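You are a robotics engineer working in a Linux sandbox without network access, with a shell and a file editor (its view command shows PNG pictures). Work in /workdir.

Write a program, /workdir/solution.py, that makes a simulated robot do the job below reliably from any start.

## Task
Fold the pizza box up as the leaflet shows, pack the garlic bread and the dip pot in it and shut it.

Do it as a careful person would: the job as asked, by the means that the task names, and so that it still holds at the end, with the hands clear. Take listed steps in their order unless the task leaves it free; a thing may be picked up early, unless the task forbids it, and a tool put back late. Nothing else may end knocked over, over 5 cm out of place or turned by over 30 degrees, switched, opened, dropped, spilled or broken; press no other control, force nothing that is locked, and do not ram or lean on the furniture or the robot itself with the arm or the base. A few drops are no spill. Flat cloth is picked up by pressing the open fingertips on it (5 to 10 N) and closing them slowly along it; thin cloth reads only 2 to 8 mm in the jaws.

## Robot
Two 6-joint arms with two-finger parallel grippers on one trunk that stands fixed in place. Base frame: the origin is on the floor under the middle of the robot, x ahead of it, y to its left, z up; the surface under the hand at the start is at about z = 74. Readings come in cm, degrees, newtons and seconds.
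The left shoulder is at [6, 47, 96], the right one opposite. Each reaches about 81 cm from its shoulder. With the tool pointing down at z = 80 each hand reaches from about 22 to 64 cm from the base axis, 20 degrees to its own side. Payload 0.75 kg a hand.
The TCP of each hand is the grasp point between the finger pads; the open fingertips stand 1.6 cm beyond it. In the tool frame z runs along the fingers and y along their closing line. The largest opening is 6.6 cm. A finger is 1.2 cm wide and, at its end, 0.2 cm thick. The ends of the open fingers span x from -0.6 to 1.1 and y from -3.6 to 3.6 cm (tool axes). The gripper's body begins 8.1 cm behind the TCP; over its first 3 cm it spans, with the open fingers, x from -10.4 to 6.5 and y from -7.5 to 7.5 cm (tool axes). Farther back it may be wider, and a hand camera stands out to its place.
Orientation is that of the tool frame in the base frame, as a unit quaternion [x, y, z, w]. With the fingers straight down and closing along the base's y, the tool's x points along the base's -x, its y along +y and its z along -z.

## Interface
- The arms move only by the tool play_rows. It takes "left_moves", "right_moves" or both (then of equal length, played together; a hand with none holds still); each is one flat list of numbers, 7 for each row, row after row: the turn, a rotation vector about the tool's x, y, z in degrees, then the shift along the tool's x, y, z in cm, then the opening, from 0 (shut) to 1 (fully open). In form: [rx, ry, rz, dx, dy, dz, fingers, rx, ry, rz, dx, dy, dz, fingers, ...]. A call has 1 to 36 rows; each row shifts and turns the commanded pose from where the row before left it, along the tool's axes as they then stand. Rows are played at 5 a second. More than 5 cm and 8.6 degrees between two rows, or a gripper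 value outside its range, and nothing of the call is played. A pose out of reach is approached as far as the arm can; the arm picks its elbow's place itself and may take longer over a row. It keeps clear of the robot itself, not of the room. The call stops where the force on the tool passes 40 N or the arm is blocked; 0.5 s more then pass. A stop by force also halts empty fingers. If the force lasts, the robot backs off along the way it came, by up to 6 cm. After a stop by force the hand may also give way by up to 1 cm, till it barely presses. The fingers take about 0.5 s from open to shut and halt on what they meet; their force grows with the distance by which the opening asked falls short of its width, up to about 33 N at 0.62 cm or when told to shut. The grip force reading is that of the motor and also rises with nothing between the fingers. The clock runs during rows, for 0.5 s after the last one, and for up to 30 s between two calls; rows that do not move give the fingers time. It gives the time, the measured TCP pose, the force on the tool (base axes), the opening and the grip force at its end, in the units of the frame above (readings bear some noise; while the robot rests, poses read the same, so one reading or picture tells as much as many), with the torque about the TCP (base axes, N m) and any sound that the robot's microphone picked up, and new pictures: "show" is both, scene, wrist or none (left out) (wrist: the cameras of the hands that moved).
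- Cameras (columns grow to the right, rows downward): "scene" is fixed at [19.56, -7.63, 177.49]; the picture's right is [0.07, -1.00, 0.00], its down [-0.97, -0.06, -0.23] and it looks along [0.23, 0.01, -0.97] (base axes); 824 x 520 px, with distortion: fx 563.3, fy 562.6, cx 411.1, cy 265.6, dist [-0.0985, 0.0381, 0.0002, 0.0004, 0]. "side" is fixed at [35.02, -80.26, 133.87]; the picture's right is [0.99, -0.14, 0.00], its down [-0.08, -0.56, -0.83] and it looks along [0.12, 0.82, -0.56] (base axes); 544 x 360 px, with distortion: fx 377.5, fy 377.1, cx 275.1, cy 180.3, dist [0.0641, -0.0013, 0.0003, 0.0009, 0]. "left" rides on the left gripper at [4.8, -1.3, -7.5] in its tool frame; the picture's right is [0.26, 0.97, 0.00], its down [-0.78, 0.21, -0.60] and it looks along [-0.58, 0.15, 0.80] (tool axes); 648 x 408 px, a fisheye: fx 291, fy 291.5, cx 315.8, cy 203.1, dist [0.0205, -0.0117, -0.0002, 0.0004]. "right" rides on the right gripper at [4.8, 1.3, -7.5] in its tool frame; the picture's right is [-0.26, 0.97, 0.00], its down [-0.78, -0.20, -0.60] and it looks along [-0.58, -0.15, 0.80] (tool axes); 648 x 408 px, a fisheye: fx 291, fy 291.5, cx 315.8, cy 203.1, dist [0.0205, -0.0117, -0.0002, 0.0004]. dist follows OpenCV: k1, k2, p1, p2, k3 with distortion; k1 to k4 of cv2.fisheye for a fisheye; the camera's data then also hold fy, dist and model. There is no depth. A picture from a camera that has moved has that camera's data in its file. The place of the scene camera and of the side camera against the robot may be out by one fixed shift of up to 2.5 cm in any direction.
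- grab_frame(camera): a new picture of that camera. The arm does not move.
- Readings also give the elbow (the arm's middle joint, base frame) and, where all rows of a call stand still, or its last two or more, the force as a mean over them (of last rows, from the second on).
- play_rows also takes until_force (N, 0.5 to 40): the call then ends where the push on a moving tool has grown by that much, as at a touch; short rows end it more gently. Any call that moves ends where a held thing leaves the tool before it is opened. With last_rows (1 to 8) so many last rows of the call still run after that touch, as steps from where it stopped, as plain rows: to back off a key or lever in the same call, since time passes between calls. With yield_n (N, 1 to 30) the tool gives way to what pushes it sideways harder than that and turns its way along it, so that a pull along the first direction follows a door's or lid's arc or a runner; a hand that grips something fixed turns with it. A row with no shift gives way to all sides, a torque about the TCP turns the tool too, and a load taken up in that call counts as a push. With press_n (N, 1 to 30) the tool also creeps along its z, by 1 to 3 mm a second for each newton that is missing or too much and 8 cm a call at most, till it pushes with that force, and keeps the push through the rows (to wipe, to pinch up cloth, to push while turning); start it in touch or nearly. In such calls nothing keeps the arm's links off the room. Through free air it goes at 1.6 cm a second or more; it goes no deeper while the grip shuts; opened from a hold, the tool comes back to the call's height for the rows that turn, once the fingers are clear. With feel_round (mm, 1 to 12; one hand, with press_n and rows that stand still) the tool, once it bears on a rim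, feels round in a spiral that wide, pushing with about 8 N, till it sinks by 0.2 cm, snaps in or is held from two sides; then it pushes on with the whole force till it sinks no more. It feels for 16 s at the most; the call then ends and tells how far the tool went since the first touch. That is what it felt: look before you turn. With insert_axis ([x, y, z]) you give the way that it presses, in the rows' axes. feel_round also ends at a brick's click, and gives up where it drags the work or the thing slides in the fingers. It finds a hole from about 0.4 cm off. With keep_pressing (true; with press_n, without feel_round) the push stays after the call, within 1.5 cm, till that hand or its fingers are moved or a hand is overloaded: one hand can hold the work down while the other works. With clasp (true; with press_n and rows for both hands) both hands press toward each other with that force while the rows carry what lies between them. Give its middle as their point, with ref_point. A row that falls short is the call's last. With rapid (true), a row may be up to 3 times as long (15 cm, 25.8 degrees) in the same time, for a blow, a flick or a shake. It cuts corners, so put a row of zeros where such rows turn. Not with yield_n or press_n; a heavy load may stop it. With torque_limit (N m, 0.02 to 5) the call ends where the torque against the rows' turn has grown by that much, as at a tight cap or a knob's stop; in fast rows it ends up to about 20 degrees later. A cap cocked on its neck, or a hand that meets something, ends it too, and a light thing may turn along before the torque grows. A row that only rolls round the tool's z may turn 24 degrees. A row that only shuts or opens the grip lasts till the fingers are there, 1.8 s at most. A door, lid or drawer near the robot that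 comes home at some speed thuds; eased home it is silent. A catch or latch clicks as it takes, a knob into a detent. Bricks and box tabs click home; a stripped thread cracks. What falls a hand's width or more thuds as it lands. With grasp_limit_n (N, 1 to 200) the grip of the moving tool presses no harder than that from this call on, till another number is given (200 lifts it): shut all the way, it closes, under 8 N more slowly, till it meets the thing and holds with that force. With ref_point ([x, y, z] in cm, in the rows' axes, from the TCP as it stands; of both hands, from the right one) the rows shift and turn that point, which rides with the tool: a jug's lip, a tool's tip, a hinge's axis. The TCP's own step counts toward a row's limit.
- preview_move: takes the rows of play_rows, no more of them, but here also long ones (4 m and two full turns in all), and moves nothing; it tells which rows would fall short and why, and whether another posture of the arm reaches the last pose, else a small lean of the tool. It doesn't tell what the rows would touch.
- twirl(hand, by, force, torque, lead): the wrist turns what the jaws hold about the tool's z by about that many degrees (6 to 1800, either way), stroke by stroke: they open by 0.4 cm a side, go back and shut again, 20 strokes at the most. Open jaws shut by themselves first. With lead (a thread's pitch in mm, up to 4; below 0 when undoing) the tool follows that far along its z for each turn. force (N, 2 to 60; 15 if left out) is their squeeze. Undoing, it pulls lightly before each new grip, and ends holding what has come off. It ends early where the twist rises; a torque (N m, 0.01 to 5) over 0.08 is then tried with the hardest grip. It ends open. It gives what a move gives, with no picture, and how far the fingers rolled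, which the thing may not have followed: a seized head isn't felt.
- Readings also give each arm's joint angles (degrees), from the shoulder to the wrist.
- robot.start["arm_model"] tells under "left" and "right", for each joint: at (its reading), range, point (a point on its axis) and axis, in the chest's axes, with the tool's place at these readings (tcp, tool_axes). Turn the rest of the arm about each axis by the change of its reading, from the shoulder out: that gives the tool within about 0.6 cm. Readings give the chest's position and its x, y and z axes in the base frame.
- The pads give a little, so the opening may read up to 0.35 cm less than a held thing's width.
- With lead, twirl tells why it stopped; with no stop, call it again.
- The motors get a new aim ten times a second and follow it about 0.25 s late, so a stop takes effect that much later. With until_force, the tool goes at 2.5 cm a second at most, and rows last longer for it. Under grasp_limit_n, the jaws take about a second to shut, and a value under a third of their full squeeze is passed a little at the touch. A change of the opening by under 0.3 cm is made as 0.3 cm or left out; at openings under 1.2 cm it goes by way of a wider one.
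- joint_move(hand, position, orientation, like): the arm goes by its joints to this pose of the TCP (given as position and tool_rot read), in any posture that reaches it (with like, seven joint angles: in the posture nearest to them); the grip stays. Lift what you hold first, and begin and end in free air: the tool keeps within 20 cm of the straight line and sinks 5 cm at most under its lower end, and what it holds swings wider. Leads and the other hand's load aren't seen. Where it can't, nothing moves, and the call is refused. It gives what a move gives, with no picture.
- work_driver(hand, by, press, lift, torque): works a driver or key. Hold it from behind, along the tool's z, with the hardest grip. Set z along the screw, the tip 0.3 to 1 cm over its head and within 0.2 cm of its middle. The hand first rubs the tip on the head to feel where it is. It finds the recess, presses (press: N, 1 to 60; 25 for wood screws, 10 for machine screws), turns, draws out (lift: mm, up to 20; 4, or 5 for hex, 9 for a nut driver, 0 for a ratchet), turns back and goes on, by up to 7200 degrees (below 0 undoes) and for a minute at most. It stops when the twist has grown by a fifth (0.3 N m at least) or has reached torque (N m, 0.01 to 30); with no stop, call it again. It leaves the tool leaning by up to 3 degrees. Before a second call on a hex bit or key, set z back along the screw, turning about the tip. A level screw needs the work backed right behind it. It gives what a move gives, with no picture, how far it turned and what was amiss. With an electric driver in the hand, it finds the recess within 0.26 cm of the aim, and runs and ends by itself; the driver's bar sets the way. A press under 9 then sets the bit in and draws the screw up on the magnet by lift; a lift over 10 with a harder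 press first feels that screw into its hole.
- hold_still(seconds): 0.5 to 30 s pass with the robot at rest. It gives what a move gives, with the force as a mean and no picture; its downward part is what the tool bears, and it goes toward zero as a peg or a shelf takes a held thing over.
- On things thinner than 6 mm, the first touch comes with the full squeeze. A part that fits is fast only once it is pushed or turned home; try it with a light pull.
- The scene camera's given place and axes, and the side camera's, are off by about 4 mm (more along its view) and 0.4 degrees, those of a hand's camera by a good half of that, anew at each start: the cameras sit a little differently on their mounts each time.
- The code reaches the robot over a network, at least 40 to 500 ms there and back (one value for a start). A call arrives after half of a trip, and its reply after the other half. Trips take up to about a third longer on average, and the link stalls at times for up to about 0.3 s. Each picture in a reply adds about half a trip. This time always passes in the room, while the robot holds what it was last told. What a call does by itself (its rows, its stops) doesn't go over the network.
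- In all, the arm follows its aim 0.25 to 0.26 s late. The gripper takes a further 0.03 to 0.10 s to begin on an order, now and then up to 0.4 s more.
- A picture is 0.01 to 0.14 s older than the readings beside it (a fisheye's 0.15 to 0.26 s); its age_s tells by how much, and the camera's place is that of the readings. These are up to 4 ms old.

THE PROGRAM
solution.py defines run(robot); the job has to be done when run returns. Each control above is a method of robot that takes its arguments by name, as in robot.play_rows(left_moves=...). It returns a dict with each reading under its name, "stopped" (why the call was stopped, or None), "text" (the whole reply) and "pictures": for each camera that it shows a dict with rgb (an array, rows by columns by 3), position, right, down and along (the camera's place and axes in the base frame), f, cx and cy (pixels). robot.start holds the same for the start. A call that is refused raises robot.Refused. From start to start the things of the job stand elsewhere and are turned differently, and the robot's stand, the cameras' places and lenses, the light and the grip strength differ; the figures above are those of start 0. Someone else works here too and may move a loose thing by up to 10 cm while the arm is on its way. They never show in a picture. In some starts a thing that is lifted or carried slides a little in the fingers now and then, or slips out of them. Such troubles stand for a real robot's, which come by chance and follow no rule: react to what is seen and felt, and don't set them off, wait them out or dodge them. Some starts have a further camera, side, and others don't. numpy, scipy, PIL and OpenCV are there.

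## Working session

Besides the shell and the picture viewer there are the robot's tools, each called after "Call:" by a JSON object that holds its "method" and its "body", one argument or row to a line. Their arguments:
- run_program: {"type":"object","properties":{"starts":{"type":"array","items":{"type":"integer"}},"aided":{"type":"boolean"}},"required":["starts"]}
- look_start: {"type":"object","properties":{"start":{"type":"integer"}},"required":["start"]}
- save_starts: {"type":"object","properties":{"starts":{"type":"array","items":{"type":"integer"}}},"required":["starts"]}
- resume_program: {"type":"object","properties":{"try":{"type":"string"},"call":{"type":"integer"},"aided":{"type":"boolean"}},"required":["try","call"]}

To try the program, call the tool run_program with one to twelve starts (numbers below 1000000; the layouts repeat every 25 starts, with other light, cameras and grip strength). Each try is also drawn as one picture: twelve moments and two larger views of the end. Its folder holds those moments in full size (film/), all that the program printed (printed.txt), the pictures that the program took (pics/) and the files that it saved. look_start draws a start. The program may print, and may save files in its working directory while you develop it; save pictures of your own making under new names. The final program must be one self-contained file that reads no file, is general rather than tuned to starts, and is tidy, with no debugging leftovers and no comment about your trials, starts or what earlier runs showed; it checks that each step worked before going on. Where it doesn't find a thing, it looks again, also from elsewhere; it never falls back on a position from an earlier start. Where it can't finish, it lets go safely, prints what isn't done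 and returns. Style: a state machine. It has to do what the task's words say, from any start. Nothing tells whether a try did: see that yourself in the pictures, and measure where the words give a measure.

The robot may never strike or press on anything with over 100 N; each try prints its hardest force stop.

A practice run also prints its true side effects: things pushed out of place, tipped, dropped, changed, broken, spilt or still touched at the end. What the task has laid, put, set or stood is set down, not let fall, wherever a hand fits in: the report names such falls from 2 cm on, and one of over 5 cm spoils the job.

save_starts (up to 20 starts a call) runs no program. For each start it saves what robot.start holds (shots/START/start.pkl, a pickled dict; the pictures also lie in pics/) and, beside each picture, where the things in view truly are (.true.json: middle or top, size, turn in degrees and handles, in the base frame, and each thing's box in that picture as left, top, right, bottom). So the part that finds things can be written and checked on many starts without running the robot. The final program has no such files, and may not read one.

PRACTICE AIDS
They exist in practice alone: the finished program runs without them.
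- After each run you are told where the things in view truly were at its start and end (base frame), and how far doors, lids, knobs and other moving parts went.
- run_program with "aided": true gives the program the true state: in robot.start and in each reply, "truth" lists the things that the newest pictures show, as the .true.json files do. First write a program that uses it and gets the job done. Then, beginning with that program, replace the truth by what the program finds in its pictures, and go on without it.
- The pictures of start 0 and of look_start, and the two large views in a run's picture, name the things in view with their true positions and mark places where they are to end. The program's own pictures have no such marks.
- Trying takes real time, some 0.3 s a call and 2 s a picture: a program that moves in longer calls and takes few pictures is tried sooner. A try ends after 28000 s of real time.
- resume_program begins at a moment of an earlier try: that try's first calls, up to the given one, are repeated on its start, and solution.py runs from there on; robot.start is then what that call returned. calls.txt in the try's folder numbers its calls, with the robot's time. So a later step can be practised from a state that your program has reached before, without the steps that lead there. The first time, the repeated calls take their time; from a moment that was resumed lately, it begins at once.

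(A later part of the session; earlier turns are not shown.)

```bash
cd /workdir && cat src/d_box.py src/f_act.py
```

```text
# ---------------------------------------------------------------- the box

def both(half):
    return half + [(-u, v) for u, v in half[::-1]]


# Panel: its parent, a point of its crease, the way from the crease to its free edge, and its outline.
# All lie in the flat blank: u runs across it, away from the robot, and v from the base towards the lid.
PANELS = {
    "base": (None, None, None, both([(9.17, -9.65), (9.17, 9.65)])),
    "front": ("base", (0, -9.65), (0, -1), both([(9.17, -14.55), (9.17, -9.65)])),
    "top": ("front", (0, -14.55), (0, -1), both([(8.8, -15.24), (8.8, -14.55)])),
    "inner": ("top", (0, -15.24), (0, -1), both([(8.65, -19.97), (8.8, -15.24)])),
    "back": ("base", (0, 9.65), (0, 1), both([(9.17, 9.65), (9.17, 14.55)])),
    "lid": ("back", (0, 14.55), (0, 1), both([(8.75, 14.55), (8.75, 32.87)])),
    "flap": ("lid", (0, 32.87), (0, 1), both([(8.14, 32.87), (7.24, 37.02)])),
}
SIDES = {"near": -1, "far": 1}
for _name, _s in SIDES.items():
    for _part, _parent, _crease, _way, _outline in (
            ("side", "base", (9.17, 0), (1, 0), [(9.17, -9.32), (14.04, -9.32), (14.04, 9.32), (9.17, 9.32)]),
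            ("front ear", _name + " side", (11.7, -9.32), (0, -1),
             [(9.4, -15.35), (13.0, -15.35), (13.85, -13.5), (14.04, -9.32), (9.4, -9.32)]),
            ("back ear", _name + " side", (11.7, 9.32), (0, 1),
             [(9.4, 9.32), (14.04, 9.32), (13.85, 13.1), (13.0, 14.95), (9.4, 14.95)]),
            ("wing", "lid", (8.7, 24), (1, 0), [(8.7, 15.1), (10.9, 16.3), (12.84, 19.7), (12.84, 30.65), (8.7, 32.25)])):
        PANELS[f"{_name} {_part}"] = (_parent, (_s * _crease[0], _crease[1]), (_s * _way[0], _way[1]),
                                      [(_s * u, v) for u, v in _outline[::_s]])
CREASES = [name for name in PANELS if name != "base"]


class Box:
    """Where the box lies and how far each crease is folded."""

    def __init__(self, place, angles=None):
        self.place = np.array(place, float)
        self.angles = {name: 0.0 for name in CREASES} | (angles or {})
        self.origin = np.array([place[0], place[1], TABLE])
        self.V = turn(Z * place[2]) @ Y
        self.U = cross(self.V, Z) * np.sign(self.V[1])
        self.axes = np.stack([self.U, self.V, Z], 1)
        self.frames = {"base": (self.axes, self.origin + CARD / 2 * Z)}

    def but(self, **angles):
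        return Box(self.place, self.angles | {name.replace("_", " "): a for name, a in angles.items()})

    def at(self, u, v, height=0.0):
        return self.origin + self.axes @ [u, v, height]

    def local(self, points):
        return (points - self.origin) @ self.axes

    def frame(self, panel):
        """Axes and origin that carry a panel's flat coordinates to where it is now."""
        if panel not in self.frames:
            parent, crease, way, _ = PANELS[panel]
            R, t = self.frame(parent)
            S, p = turn(cross([*way, 0], Z) * self.angles[panel]), np.array([*crease, 0])
            self.frames[panel] = (R @ S, t + R @ (p - S @ p))
        return self.frames[panel]

    def on(self, panel, points):
        R, t = self.frame(panel)
        return np.asarray(points, float) @ R.T + t
# ---------------------------------------------------------------- what the hands do to card

SHUT = 0.3                       # opening of the fingers when they serve as one peg
PEG_END = np.array([0.52, 0.37])  # half size of that peg's end along the tool's x and y
NO_PUSH = np.zeros(3)


def peg_at(point, R, towards, force=NO_PUSH):
    """Shut fingers whose lower corner on the side 'towards' is at the point."""
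    return Pose(point - END_SHIFT(R, towards), R, SHUT, force)


def END_SHIFT(R, towards):
    return PEG_END @ np.abs(towards @ R[:, :2]) * towards - PEG_END @ np.abs(R[2, :2]) * Z


def pad_at(point, R, towards, force=NO_PUSH, width=4.0):
    """Open fingers; the lower corner of the pad that faces 'towards' is at the point."""
    across = R[:, 1] * np.sign(R[:, 1] @ towards)
    return Pose(point + across * width / 2 + (PEG_END[0] * abs(R[2, 0]) + 0.2 * max(0.0, across[2])) * Z, R, width, force)


class Hands:
    """The moves that the steps are made of."""

    def __init__(self, rig, box):
        self.rig, self.box = rig, box
        left, right = rig.arms["left"], rig.arms["right"]
        self.aft, self.fore = (left, right) if box.V[1] > 0 else (right, left)

    def own(self, arm):
        """Along the box, towards the arm's own side."""
        return self.box.V if arm is self.aft else -self.box.V

    def other(self, arm):
        return self.fore if arm is self.aft else self.aft

    def go(self, arm, *poses, **options):
        self.together({arm: list(poses)}, **options)

    def together(self, paths, **options):
        if not self.rig.move(paths, **options):
            raise Failed("the robot stopped")

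    def dwell(self, seconds):
        self.rig.take(self.rig.robot.hold_still(seconds=seconds))

    def over(self, arm, pose, height):
        """Waypoints to a pose: up, across and down."""
        start, top = arm.goal, TABLE + height
        return [start.but(Z * max(0.0, top - start.tip[2]), force=NO_PUSH), pose.but(Z * max(0.0, top - pose.tip[2])), pose]

    def travel(self, arm, pose, height=8):
        self.go(arm, *self.over(arm, pose, height), free=True)

    def park(self, *arms, height=10):
        self.together({arm: self.over(arm, Pose([32, arm.side * 32, TABLE + height + 6], DOWN, arm.goal.width), height)
                       for arm in arms}, free=True)

    def stand(self, arm, point, R, force=16):
        """Hold card down on the table with the shut fingers."""
        pose = Pose(point + (CARD + 0.1) * Z, R, SHUT)
        self.travel(arm, pose.but(0.8 * Z))
        self.go(arm, pose, pose.but(force=-3 * Z), step=0.4)
        if not self.rig.press(arm, -force * Z):
            raise Failed("the robot stopped")

    def meet(self, arm, grip, R, hinge, out, length, push, height):
        """Run a fingertip along the table to a panel's edge. Returns the pose that pushes on it."""
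        def at(reach, level, force=NO_PUSH):
            return grip(hinge + (length + reach) * out + level * Z, R, -out, force)

        self.travel(arm, at(0.8, 0.6), height)
        self.go(arm, at(0.8, 0), at(0.8, -0.1, -2 * Z), at(0.4, -0.1, -Z), at(0, -0.1, -Z), at(0, -0.1, -Z - 0.4 * push * out),
                at(0, -0.1, -3 * Z - 0.6 * push * out), step=0.4)
        return at(0, -0.1, -3 * Z - push * out)

    @staticmethod
    def rim(grip, R, hinge, out, length, angle, push, pull):
        """A fingertip at the rim of a panel that stands at the angle; it pushes towards the crease and pulls round it."""
        along, round_ = cos(angle) * out + sin(angle) * Z, cos(angle) * Z - sin(angle) * out
        point = (hinge + (length - np.interp(angle, [45, 90, 130], [0, 0.9, 0.7])) * along
                 + np.interp(angle, [45, 100], [-0.1, 0.15]) * Z - np.interp(angle, [0, 90], [0, 0.15]) * round_
                 + np.interp(angle, [45, 75, 100], [0, 0.5, 0]) * out)
        return grip(point, R, -out, pull * min(1, angle / 10) * round_ - push * np.interp(angle, [15, 45, 90], [1, 0.6, 0]) * along)

    def pry(self, arm, grip, R, hinge, out, length, push=11, upto=38, height=8):
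        """Lift a panel off the table by the friction of a fingertip on its edge, and let it spring back."""
        first = self.meet(arm, grip, R, hinge, out, length, push, height)
        self.go(arm, first, *[self.rim(grip, R, hinge, out, length, a, push, 7) for a in (0, 5, 10, 16, 22, 28, 34, upto, upto)])
        self.go(arm, grip(hinge + (length + 1.5) * out + (length * sin(upto) + 0.3) * Z, R, -out), step=1.5)

    def sweep(self, arm, R, hinge, out, length, upto, last=4.5, height=2, push=6):
        """Turn a panel that stands off the table up and over, and stay there till the crease has set."""
        def at(angle, push, pull):
            return self.rim(peg_at, R, hinge, out, length, angle, push, pull)

        first = self.meet(arm, peg_at, R, hinge, out, length, push, height)
        self.go(arm, first, *[at(a, push, np.interp(a, [upto - 14, upto], [4.5, last])) for a in np.linspace(0, upto, int(upto / 8))])
        self.dwell(7)
        self.go(arm, *[at(a, 0, 0) for a in np.linspace(upto - 10, 0.55 * upto, 5)], at(0.55 * upto, 0, 0).but(2.5 * out + 0.5 * Z), step=1.2)

    def relief(self, arm, point, most=25):
        """Lean towards the shoulder that keeps the arm from stretching, as a slope."""
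        reach = (point - [6, 47 * arm.side, 0]) * [1, 1, 0]
        return unit(reach) * tan(np.clip((np.linalg.norm(reach) - 47) * 2.5, 0, most))

    def pinch_pose(self, arm, box, sign, v, width, lean=22):
        own = box.V if arm is self.aft else -box.V
        return Pose(box.at(sign * 9.17, v, 2.4), leaning(lean, own, own), width)

    def pinch(self, arm, sign, v):
        """Take a standing side by its top."""
        pose = self.pinch_pose(arm, self.box, sign, v, 4.5)
        self.travel(arm, pose)
        self.go(arm, *[pose.but(width=w) for w in (3, 1.5, 0, 0)], grasp_limit_n=22)

    def carry(self, arm, sign, v, place):
        """Slide the box by the side that is held."""
        start, goal = self.box.place, np.asarray(place, float)
        boxes = [Box(start + t * (goal - start), self.box.angles) for t in np.linspace(0, 1, 5)]
        self.go(arm, *[self.pinch_pose(arm, box, sign, v, 0) for box in boxes], step=2, swing=5, free=True)
        self.box = boxes[-1]

    def let_go(self, arm, width=3.0):
        pose = arm.goal.but(width=width, force=NO_PUSH)
        self.go(arm, pose, pose, pose.but(6 * Z), grasp_limit_n=200)

    def fork(self, arm, hinge, up, flat, inward, radius, start, upto, hand, lean, height, pull=1.5):
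        """Take a panel between the fingers from its end, turn it about its crease, wait, and let it spring back."""
        def at(angle, width=0.9, pull=0.0):
            along, round_ = cos(angle) * flat + sin(angle) * inward, cos(angle) * inward - sin(angle) * flat
            point = hinge + radius * along
            return Pose(point + 0.3 * round_ * min(1.0, pull), tool_axes(-up + along * lean(along, point), hand * along), width, pull * round_)

        self.travel(arm, at(start, 5).but(5 * up), height)
        self.go(arm, at(start, 5), at(start, 2.5), at(start), at(start),
                *[at(a, pull=pull) for a in np.linspace(start + 5, upto, int((upto - start) / 11))], step=1.3)
        self.dwell(6)
        rest = 0.58 * upto
        self.go(arm, at(upto - 3, 1.3), *[at(a, w) for a, w in zip(np.linspace(upto - 15, rest, 5), (1.4, 1.6, 1.9, 2.2, 2.4))],
                at(rest, 2.4).but(5 * up), step=2)
```

```bash
cd /workdir && cat dev/tools.py dev/e4.py dev/t0.py dev/y1.py dev/y2.py
```

```text
# ---- dev tools
import pickle, glob, time
np.set_printoptions(precision=2, suppress=True, linewidth=200)
class Spy:
    def __init__(s,r): s.r=r; s.n=0; s.truth={t['name']:t for t in r.start.get('truth') or []}; s.Refused=r.Refused; s.start=r.start; s.pics=[]; s.time=0; s.tag=''
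    def __getattr__(s,a):
        f=getattr(s.r,a)
        def call(**k):
            s.n+=1; r=f(**k); s.last=r if 'time' in r else s.__dict__.get('last'); s.time=r.get('time',s.time)
            s.truth.update({t['name']:t for t in r.get('truth') or []})
            for c,p in (r.get('pictures') or {}).items(): s.pics.append(dict(n=s.n,tag=s.tag,cam=c,pic=p,truth=dict(s.truth),r={k:v for k,v in (s.last or s.start).items() if k not in('pictures','truth','text','arm_model')}))
            for l in r['text'].split('\n'):
                if any(w in l for w in('sound','heard','click','thud')): print('   SOUND',s.n,l[:120])
                elif a!='preview_move' and not re.match(r'(time|left_|right_|left joints|right joints|taken|chest|picture|truth|$)',l) and l[:25] not in s.__dict__.setdefault('seen',set()): s.seen.add(l[:25]); print('   TEXT',s.n,l[:260])
            return r
        return call
SHORT={'left side':'Ls','right side':'Rs','left front ear':'Lfe','right front ear':'Rfe','left back ear':'Lbe','right back ear':'Rbe','front wall':'fw','wall top':'wt','inner wall':'iw','back wall':'bw','lid':'lid','left lid wing':'Lw','right lid wing':'Rw','lid flap':'fl'}
def angles(spy):
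    T=spy.truth
    if 'pizza box' not in T: return ''
    b=T['pizza box']
    return ' '.join(f"{v}={T['pizza box '+k]['now']:.0f}" for k,v in SHORT.items() if 'pizza box '+k in T and abs(T['pizza box '+k]['now'])>0.6)+f" box={b['centre']} {b['yaw']:.0f} t{b['tilt']}"
def _make(n): return object.__new__(globals()[n])
class Pk(pickle.Pickler):
    def persistent_id(s,o): return 'make' if o is _make else 'spy' if isinstance(o,Spy) else None
    def reducer_override(s,o):
        n=type(o).__name__
        if not isinstance(o,type) and globals().get(n) is type(o) and type(o).__module__==Spy.__module__: return _make,(n,),o.__dict__
        return NotImplemented
def ckpt(job,name):
    spy=job.rig.robot
    with open(f'ck_{name}.pkl','wb') as f: Pk(f).dump((spy.n,spy.truth,job))
    print('CKPT',name,spy.n)
def load(robot,run,name):
    spy=Spy(robot); u=pickle.Unpickler(open(glob.glob(f'/workdir/runs/{run}*/ck_{name}.pkl')[0],'rb'))
    class U(pickle.Unpickler):
        def persistent_load(s,i): return _make if i=='make' else spy
    spy.n,spy.truth,job=U(open(glob.glob(f'/workdir/runs/{run}*/ck_{name}.pkl')[0],'rb')).load(); return job
def dump(spy): pickle.dump(spy.pics,open('log.pkl','wb'))

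class J: pass
def finger(at,R,width,toward,force=(0,0,0),floor=True):
    """Pose whose finger on the side 'toward' has the lowest inner corner of its end at 'at'."""
    s=np.sign(R[:,1]@toward); x=-np.sign(R[2,0])*TIP_HALF_WIDTH*min(1,abs(R[2,0])/0.1)
    tip=at-R@[x,s*width/2,0]
    return Pose(tip+Z*max(0,-s*R[2,1]*0.2),R,width,force)

LOG=[]; _play=Rig.play
def _logged(s,plans,free,options):
    r=_play(s,plans,free,options); l=s.robot.last
    for a in plans: LOG.append(dict(n=s.robot.n,name=a.name,q=a.q,aim=a.aim,sent=a.sent,F=np.array(l[a.name+'_contact_force']),T=np.array(l[a.name+'_torque']),ask=a.goal.force,way=a.way,trim=a.trim.copy(),free=free,read=a.reading,cmd=a.command))
    return r
Rig.play=_logged
def dumplog(): pickle.dump(LOG,open('arm.pkl','wb'))
def cal(robot):
    spy=Spy(robot); rig=Rig(spy); job=J(); job.rig=rig; t0=time.process_time()
    for a in rig.arms.values(): rig.jump(a,Pose([28,a.side*52,104],DOWN,6.6))
    views=[rig.picture(c) for c in rig.cameras if c not in HANDS]
    def bal(v,centre):
        g=v.table_colour(v.given,centre)
        if g is not None: v.balance(g)
    for v in views: bal(v,[42,0])
    place,score=match_blank(views[0],views[0].given,np.r_[-60:61:3,120:241:3]); print('coarse',place,score,angles(spy))
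    mid=on_table(place,np.array([0,8.,0]))
    for k in range(5):
      for a in rig.arms.values():
        s=a.side
        dx,dy,h,z,x=[(-4,20,26,(0,-.1,-1),(-1,-.2,0)),(-6,16,16,(0,-.6,-1),(-1,.5,0)),(-8,17,20,(.1,-.7,-1),(-.2,1,0)),(2,22,14,(.2,-.3,-1),(.6,1,0)),(-10,24,22,(.4,-.2,-1),(-1,1,0))][k]
        m=np.array([1,s,1]); job.__dict__.setdefault('w',{})[a]=[Pose([40+dx,mid[1]+s*dy,TABLE+h],tool_axes(m*z,-m*x*[1,1,1]*-1),6.6)]
      rig.move(job.w,free=True)
      for a in rig.arms.values():
        v=rig.picture(a.name); bal(v,place); views.append(v)
    t1=time.process_time(); place,err,share=calibrate(views,place); print(place,share,time.process_time()-t1)
    for k,e in err.items(): print(k,e)
    for a in rig.arms.values(): a.offset=err[a.name][6:]; a.goal=a.now()
    job.place,job.err=place,err; del job.w
    job.t0=spy.truth['pizza box']['centre']; ckpt(job,'cal'); return job
# ---- dev: truth-based look and logging
import sys
def true_box(job):
    T=job.rig.robot.truth; b=T['pizza box']; c=np.array(b['centre'][:2]); yaw=b['yaw']
    ax=[np.array(T['pizza box '+k]['axis'])*s for k,s in (('back wall',1),('front wall',-1)) if 'pizza box '+k in T]
    box=Box([*(c+job.place[:2]-job.t0[:2]),yaw]); m=box.V[1]>0; ang={}
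    for k,n in {'front wall':'front','wall top':'top','inner wall':'inner','back wall':'back','lid':'lid','lid flap':'flap'}.items():
        if 'pizza box '+k in T: ang[n]=T['pizza box '+k]['now']
    for lr,nf in (('left','near' if m else 'far'),('right','far' if m else 'near')):
        for k,n in (('side','side'),('front ear','front ear'),('back ear','back ear'),('lid wing','wing')):
            if f'pizza box {lr} {k}' in T: ang[f'{nf} {n}']=T[f'pizza box {lr} {k}']['now']
    return Box(box.place,ang)
def brief(b,keys=None): return ' '.join(f"{''.join(w[0] for w in k.split()) if ' ' in k else k}={v:.0f}" for k,v in b.angles.items() if abs(v)>.9 and (keys is None or any(w in k for w in keys)))+' @%.1f,%.1f,%.0f'%tuple(b.place)
def info(arm):
    p,R,pts,ax=arm.kin.chain(arm.q); return f"d{np.linalg.norm(p-20*R[:,2]-pts[1]):.0f}p{arm.q[4]:.0f}"
class DevHands(Hands):
    keys=None; quiet=False; shown={}
    def __init__(s,job): s.job=job; s.spy=job.rig.robot; Hands.__init__(s,job.rig,true_box(job))
    def look(s): s.box=true_box(s.job); return s.box
    def note(s,arms=(),tag=None):
        f=sys._getframe(2)
        while f.f_code.co_name in('go','together','dwell','<lambda>'): f=f.f_back
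        b=true_box(s.job); ch={k:v for k,v in b.angles.items() if abs(v-s.shown.get(k,0))>1.5}; s.shown={**s.shown,**ch}
        print(s.spy.n,tag or f.f_code.co_name,*[f"{a.name[0]}{np.round((a.now().tip-a.goal.tip)@b.axes,1)} F{np.linalg.norm(s.spy.last[a.name+'_contact_force']):.0f} {info(a)}"+(f' w{a.width:.1f}' if a.goal.width!=SHUT else '') for a in arms],
              ' '.join(f"{''.join(w[0] for w in k.split()) if ' ' in k else k}={v:.0f}" for k,v in ch.items()),'@%.1f,%.1f,%.0f'%tuple(b.place))
    def together(s,paths,**k):
        try: Hands.together(s,paths,**k)
        finally:
            if not k.get('free') and not s.quiet and sys._getframe(2).f_code.co_name not in('meet','stand','let_go'): s.note(paths)
    def dwell(s,t): Hands.dwell(s,t); s.note((),'dwelt')
    def snap(s,*cams):
        for c in cams: s.spy.grab_frame(camera=c)
class D(DevHands):
    def side(s,name,upto=152,last=12):
        sign=SIDES[name]; arm=s.fore if sign>0 else s.aft; H=s.other(arm); b=s.look(); out=sign*b.U; key=name+' side'
        v=np.clip((-5*s.aft.side-b.origin[1])/b.V[1],-3,3); hd=48 if sign>0 else 40; sv=-sign
        s.stand(H,b.at(0,v),leaning(30,s.own(H)*cos(hd)-out*sin(hd),-b.U),17)
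        for it in range(4):
            b=s.look(); out=sign*b.U; own=s.own(arm)
            s.pry(arm,pad_at,tool_axes(-Z-tan(18 if sign>0 else 14)*own-tan(7)*out,own),b.at(sign*9.17,v+sv*.7),out,4.87,height=8 if it==0 else 2)
            if s.look().angles[key]>7: break
        else: raise Failed('no lift')
        for it in range(2):
            b=s.look(); out=sign*b.U
            s.sweep(arm,turn(cross(Z,out)*(0 if sign<0 else 8))@leaning(25,s.own(arm),-b.U),b.at(sign*9.17,v+6*sv),out,4.87,upto,last,height=6)
            if s.look().angles[key]>75: break
        s.park(arm,H)
    def ear(s,name,end,upto=150):
        sign=SIDES[name]; e=-1 if end=='front' else 1; arm=s.fore if e<0 else s.aft; H=s.other(arm); m=s.aft.side
        s.look(); s.pinch(H,sign,-e*3)
        s.carry(H,sign,-e*3,[35 if sign>0 else 42,m*(-e*3+(1 if sign>0 else -3)),90-m*100 if 0 else (-10 if m>0 else 190)]); b=s.look()
        a0=max(-20,min(0,b.angles[f'{name} {end} ear']))
        s.fork(arm,b.at(sign*9.17,e*9.32,2.7),Z,e*b.V,-sign*b.U,4.2,a0,upto,sign,lambda d,p:d@s.relief(arm,p),8)
        s.let_go(H); s.park(arm,H)
def run(robot):
    job=load(robot,'039','station'); d=D(job); spy=d.spy
    try:
        d.side('far'); d.side('near'); ckpt(job,'sides')
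        d.ear('near','back'); d.ear('near','front'); ckpt(job,'near'); d.ear('far','back'); d.ear('far','front'); ckpt(job,'ears')
    except Failed as e: print('FAILED',e)
    print(brief(d.look())); dumplog(); dump(spy)
def run(robot):
    job=load(robot,'064','held'); d=DevHands(job); spy=d.spy; d.quiet=True; A,B=d.fore,d.aft
    try:
        def trial(arm,name,v,lean,tilt,push,calls,height=8):
            sign=SIDES[name]; b=d.look(); out=sign*b.U; own=d.own(arm); h=b.at(sign*9.17,v); L=4.87
            R=tool_axes(-Z-tan(lean)*own-tan(tilt)*out,own); P=lambda r,w,F=0*Z:pad_at(h+(L+r)*out+w*Z,R,-out,F)
            def E():
                e=arm.now().tip-P(0,0).tip; a=d.look().angles[name+' side']; return ' [%.1f: %.2f %.2f]'%(a,e@out+L-L*cos(a),e[2]-L*sin(a))
            first=d.meet(arm,pad_at,R,h,out,L,push,height); s=name+E()
            d.go(arm,first,first); s+=E()
            for c in calls:
                d.go(arm,*[d.rim(pad_at,R,h,out,L,a,push,6) for a in c]); s+=E()
            d.go(arm,P(1.5,3.2),step=1.5); print(s,E())
        trial(A,'far',2.3,18,7,11,[[0,0,1,2,3.5,5,6.5,8],[9.5,11,12.5,14],[16,18,20],[23,26,29],[32,35,38]])
        d.park(A,B); b=d.look(); d.stand(A,b.at(0,3),leaning(30,d.own(A)*cos(40)+b.U*sin(40),-b.U),17)
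        trial(B,'near',3.7,14,7,11,[[0,0,1,2,3.5,5,6.5,8,9.5,11,12.5,14,16,18,20,23,26,29]])
    except Failed as e: print('FAILED',e)
    dumplog(); dump(spy)
```

```bash
cd /workdir && cat src/c_see.py
```

```text
# ---------------------------------------------------------------- cameras

class Camera:
    def __init__(self, data, position, axes):
        self.data, self.position, self.axes = data, position, axes

    def moved(self, shift, rotation):
        return Camera(self.data, self.position + shift, turn(rotation) @ self.axes)

    def project(self, points):
        """Pixels of points; those behind the camera land far outside the picture."""
        local = (points - self.position) @ self.axes
        x, y, z = local[..., 0], local[..., 1], local[..., 2]
        k = self.data["dist"]
        if self.data["model"] == "fisheye":
            r = np.hypot(x, y) + 1e-9
            t = np.minimum(np.arctan2(r, z), 1.6)
            s = t * t
            scale = t * (1 + s * (k[0] + s * (k[1] + s * (k[2] + s * k[3])))) / r
            a, b = x * scale, y * scale
        else:
            x, y = np.clip(x / np.maximum(z, 1e-3), -1.4, 1.4), np.clip(y / np.maximum(z, 1e-3), -1.4, 1.4)
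            s = x * x + y * y
            scale = 1 + s * (k[0] + s * (k[1] + s * k[4]))
            a = x * scale + 2 * k[2] * x * y + k[3] * (s + 2 * x * x)
            b = y * scale + k[2] * (s + 2 * y * y) + 2 * k[3] * x * y
        return np.stack([self.data["f"] * a + self.data["cx"], self.data["fy"] * b + self.data["cy"]], -1)

    def normals(self, points, tangents, outwards):
        """Pixels of points on edges, and the edges' outward normals in the picture."""
        at = self.project(points)
        t = self.project(points + 0.05 * tangents) - at
        n = np.c_[t[:, 1], -t[:, 0]] / (np.linalg.norm(t, axis=1)[:, None] + 1e-9)
        return at, n * np.where(((self.project(points + 0.05 * outwards) - at) * n).sum(1) < 0, -1, 1)[:, None]


def sample(image, pixels, outside=0.0):
    return map_coordinates(image, [pixels[..., 1], pixels[..., 0]], order=1, cval=outside)


def peaks(response, offsets):
    """Place and height of the highest point of each row, and whether it lies inside the row."""
    i, j = np.arange(len(response)), response.argmax(1)
    k = np.clip(j, 1, response.shape[1] - 2)
    a, b, c = response[i, k - 1], response[i, k], response[i, k + 1]
    fine = np.clip(0.5 * (a - c) / (a - 2 * b + c - 1e-9), -0.5, 0.5)
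    return offsets[k] + fine * (offsets[1] - offsets[0]), b, j == k


class View:
    """A picture with the pose that the robot gives for it."""

    def __init__(self, name, picture, arm):
        self.name, self.arm, self.rgb = name, arm, picture["rgb"]
        data = {key: picture[key] for key in ("f", "fy", "cx", "cy", "dist", "model")}
        axes = np.stack([picture["right"], picture["down"], picture["along"]], 1)
        self.given = Camera(data, np.array(picture["position"], float), Rotation.from_matrix(axes).as_matrix())
        if arm:
            self.q, self.width = arm.q, arm.width
            p, R = arm.kin.pose(arm.q)
            self.mount = Camera(data, (self.given.position - p) @ R, R.T @ self.given.axes)
        self.smooth = cv2.GaussianBlur(self.rgb.astype(np.float32), (0, 0), 0.8)
        self.balance(np.ones(3))

    def balance(self, grey):
        """Brightness and brownness of each pixel, given the colour of something grey."""
        self.colour = self.smooth * (grey.mean() / grey).astype(np.float32)
        self.light = self.colour.sum(2)
        self.brown = (self.colour[..., 0] - self.colour[..., 2]) / (self.light + 20)

    def camera(self, error):
        """The true camera; error is its shift and turn, followed for a hand camera by the joint offsets."""
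        if not self.arm:
            return self.given.moved(error[:3], error[3:6])
        p, R = self.arm.kin.pose(self.q + error[6:])
        mount = self.mount.moved(error[:3], error[3:6])
        return Camera(mount.data, p + R @ mount.position, R @ mount.axes)

    def table_colour(self, camera, centre):
        """Median colour of the bare table round a place."""
        x, y = np.meshgrid(np.arange(-10, 22, 1.0), np.arange(-45, 45, 1.0))
        pixels = camera.project(np.stack([centre[0] + x, centre[1] + y, np.full(x.shape, TABLE)], -1).reshape(-1, 3))
        colours = np.stack([sample(self.smooth[..., c], pixels) for c in range(3)], 1)
        light = colours.sum(1)
        if np.count_nonzero(light > 30) < 100:
            return None
        colours = colours[light > 0.55 * np.percentile(light[light > 30], 80)]
        warmth = (colours[:, 0] - colours[:, 2]) / colours.sum(1)
        return np.median(colours[warmth < np.percentile(warmth, 10) + 0.04], 0)


# ---------------------------------------------------------------- the flat blank and calibration

CARD = 0.3
HALF_OUTLINE = [(0, -19.97), (3.3, -19.97), (3.4, -20.27), (6.9, -20.27), (7.0, -19.97), (8.65, -19.97), (8.8, -15.3),
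                (9.4, -15.35), (13.0, -15.35), (13.85, -13.5), (14.04, -9.3), (14.04, 9.3), (13.85, 13.1), (13.0, 14.95),
                (9.4, 14.95), (9.0, 15.2), (10.9, 16.3), (12.84, 19.7), (12.84, 30.65), (8.8, 32.25), (8.75, 32.87),
                (8.14, 32.87), (7.24, 37.02), (0, 37.02)]
OUTLINE = np.array(HALF_OUTLINE + [(-u, v) for u, v in HALF_OUTLINE[::-1]], float)


def edge_points(polygon, spacing):
    """Points along the longer edges of an anticlockwise polygon, with their outward normals."""
    points, normals = [], []
    for a, b in zip(polygon, np.roll(polygon, -1, 0)):
        length = np.linalg.norm(b - a)
        if length > 1.5:
            d = (b - a) / length
            for s in np.arange(0.4, length - 0.39, spacing):
                points.append([*(a + s * d), 0])
                normals.append([d[1], -d[0], 0])
    return np.array(points), np.array(normals)


OUTLINE_POINTS, OUTLINE_NORMALS = edge_points(OUTLINE, 0.6)


def on_table(place, points):
    """Points of the blank in the base frame; place is its x, y and turn."""
    return points @ turn(Z * place[2]).T + [place[0], place[1], TABLE]


def table_map(view, camera, layer, cell, height=TABLE + CARD):
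    """A layer of a picture laid on the table top. Rows run along x from 0, columns along y from -80."""
    x, y = np.meshgrid(np.arange(0, 90, cell), np.arange(-80, 80, cell), indexing="ij")
    pixels = camera.project(np.stack([x, y, np.full(x.shape, height)], -1)).astype(np.float32)
    return cv2.remap(layer, pixels[..., 0], pixels[..., 1], cv2.INTER_LINEAR)


def match_blank(view, camera, turns, near=None):
    """Where the blank's shape fits the brown of a picture best: its place and the fit."""
    cell, half = 0.5, 84
    lit = view.light > 0.4 * np.percentile(view.light, 75)
    evidence = table_map(view, camera, (np.clip((view.brown - 0.1) / 0.06, -1, 1) * lit).astype(np.float32), cell)
    evidence = np.pad(evidence, half)
    if near is not None:
        i, j = int(near[0] / cell), int((near[1] + 80) / cell)
        corner = np.maximum([i - 10, j - 10], 0)
        evidence = evidence[corner[0]:i + 11 + 2 * half, corner[1]:j + 11 + 2 * half]
    else:
        corner = np.zeros(2)
    best = (-np.inf, None)
    for angle in turns:
        shape = np.zeros((2 * half + 1, 2 * half + 1), np.uint8)
        corners = OUTLINE @ turn(Z * angle)[:2, :2].T / cell + half
        cv2.fillPoly(shape, [np.round(corners[:, ::-1] * 16).astype(np.int32)], 1, shift=4)
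        pattern = 2.0 * shape.astype(np.float32) - cv2.dilate(shape, np.ones((11, 11), np.uint8))
        _, score, _, (j, i) = cv2.minMaxLoc(cv2.matchTemplate(evidence, pattern, cv2.TM_CCORR))
        if score / np.abs(pattern).sum() > best[0]:
            best = (score / np.abs(pattern).sum(), np.array([(i + corner[0]) * cell, (j + corner[1]) * cell - 80, angle]))
    return best[1], best[0]


def outline_edges(view, camera, place, reach):
    """Points of the blank's outline, with the pixels and normals of the edges found near them."""
    points, outwards = on_table(place, OUTLINE_POINTS), OUTLINE_NORMALS @ turn(Z * place[2]).T
    lift = np.outer(((camera.position - points) * outwards).sum(1) < 0, Z) * CARD
    at, n = camera.normals(points + lift, np.cross(Z, outwards), outwards)
    offsets = np.arange(-reach - 4, reach + 4.01, 0.5)
    line = at[:, None] + offsets[None, :, None] * n[:, None]
    brown, light = sample(view.brown, line), sample(view.light, line)
    response = brown[:, 5:-11] - brown[:, 11:-5]
    response[(light[:, 16:] < 0.55 * light[:, :-16]) | (brown[:, :-16] < 0.09)] = 0
    offset, height, inside = peaks(response, offsets[8:-8])
    good = inside & (height > 0.05)
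    return (OUTLINE_POINTS + lift)[good], (at + offset[:, None] * n)[good], n[good]


def edge_misfit(camera, points, pixels, normals):
    return ((camera.project(points) - pixels) * normals).sum(1)


def finger_outline(width):
    """Points, tangents and outward directions of the edges near the fingertips, in tool axes."""
    rows = []
    for s in (1, -1):
        for t in np.linspace(0.3, 2.0, 6):
            rows.append(([0.1 + 0.3 * t, s * width / 2, TIP[2]], X, Z))
            rows.append(([-0.16 - 0.2 * t, s * width / 2, 1.6 - t], [-0.2, 0, -1], -X))
            rows.append(([0.88 + 0.21 * t, s * (width / 2 + 0.15 + 0.41 * t), 1.6 - t], [0.21, s * 0.41, -1], X))
    return [np.array(column, float) for column in zip(*rows)]


def finger_edges(view, error, reach):
    points, tangents, outwards = finger_outline(view.width)
    at, n = view.mount.moved(error[:3], error[3:6]).normals(points, tangents, outwards)
    offsets = np.arange(-reach - 1, reach + 1.01, 0.25)
    light = sample(view.light, at[:, None] + offsets[None, :, None] * n[:, None])
    offset, height, good = peaks(light[:, 8:] - light[:, :-8], offsets[4:-4])
    good &= height > 25
    return points[good], (at + offset[:, None] * n)[good], n[good]


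def align_view(view, camera, place):
    """The outline's edges in one view, found by shifting and turning that view's camera alone."""
    seen, _ = match_blank(view, camera, place[2] + np.arange(-9, 9.1, 1.5), near=place)
    x = np.zeros(6)
    for reach in (16, 10, 6, 3):
        points, pixels, normals = outline_edges(view, camera.moved(x[:3], x[3:]), seen, reach)
        world = on_table(seen, points)
        x = least_squares(lambda x: np.r_[edge_misfit(camera.moved(x[:3], x[3:]), world, pixels, normals), x[:3], x[3:] / 3],
                          x, loss="cauchy", f_scale=max(0.7, reach / 6), max_nfev=15).x
    return points, pixels, normals


SPREAD = {"hand": np.r_[[0.25] * 3, [0.25] * 3, 0.6, 0.4, 0.4, 1.5, 0.8, 3.0], "fixed": np.r_[[1.5] * 3, [0.4] * 3]}


def calibrate(views, place):
    """Find the blank's place and each camera's errors together, from views of the flat blank.

    Returns the place, the errors by camera and the share of the edges that fit."""
    spread = {v.name: SPREAD["hand" if v.arm else "fixed"] for v in views}
    ends = np.cumsum([3] + [len(s) for s in spread.values()])
    slots = {name: slice(a, b) for name, a, b in zip(spread, ends, ends[1:])}
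    x = np.r_[place, np.zeros(ends[-1] - 3)]
    for reach in (None, 6, 3, 3):
        if reach:
            edges = [outline_edges(v, v.camera(x[slots[v.name]]), x[:3], reach) for v in views]
        else:
            edges = [align_view(v, v.camera(x[slots[v.name]]), place) for v in views]
        fingers = [(v, finger_edges(v, x[slots[v.name]], reach or 14)) for v in views if v.arm and v.width > 6]

        def misfit(x):
            parts = [edge_misfit(v.camera(x[slots[v.name]]), on_table(x[:3], e[0]), *e[1:]) for v, e in zip(views, edges)]
            parts += [edge_misfit(v.mount.moved(*x[slots[v.name]][:6].reshape(2, 3)), *e) for v, e in fingers]
            return np.concatenate(parts)

        def cost(x):
            e, scale = misfit(x), 1.0 if reach else 3.0
            soft = np.sign(e) * scale * np.sqrt(np.log1p((e / scale) ** 2))
            return np.r_[soft / 3, x[3:] / np.concatenate(list(spread.values()))]

        x = least_squares(cost, x, max_nfev=12).x
    return x[:3], {name: x[slot] for name, slot in slots.items()}, np.mean(np.abs(misfit(x)) < 1.2)
```

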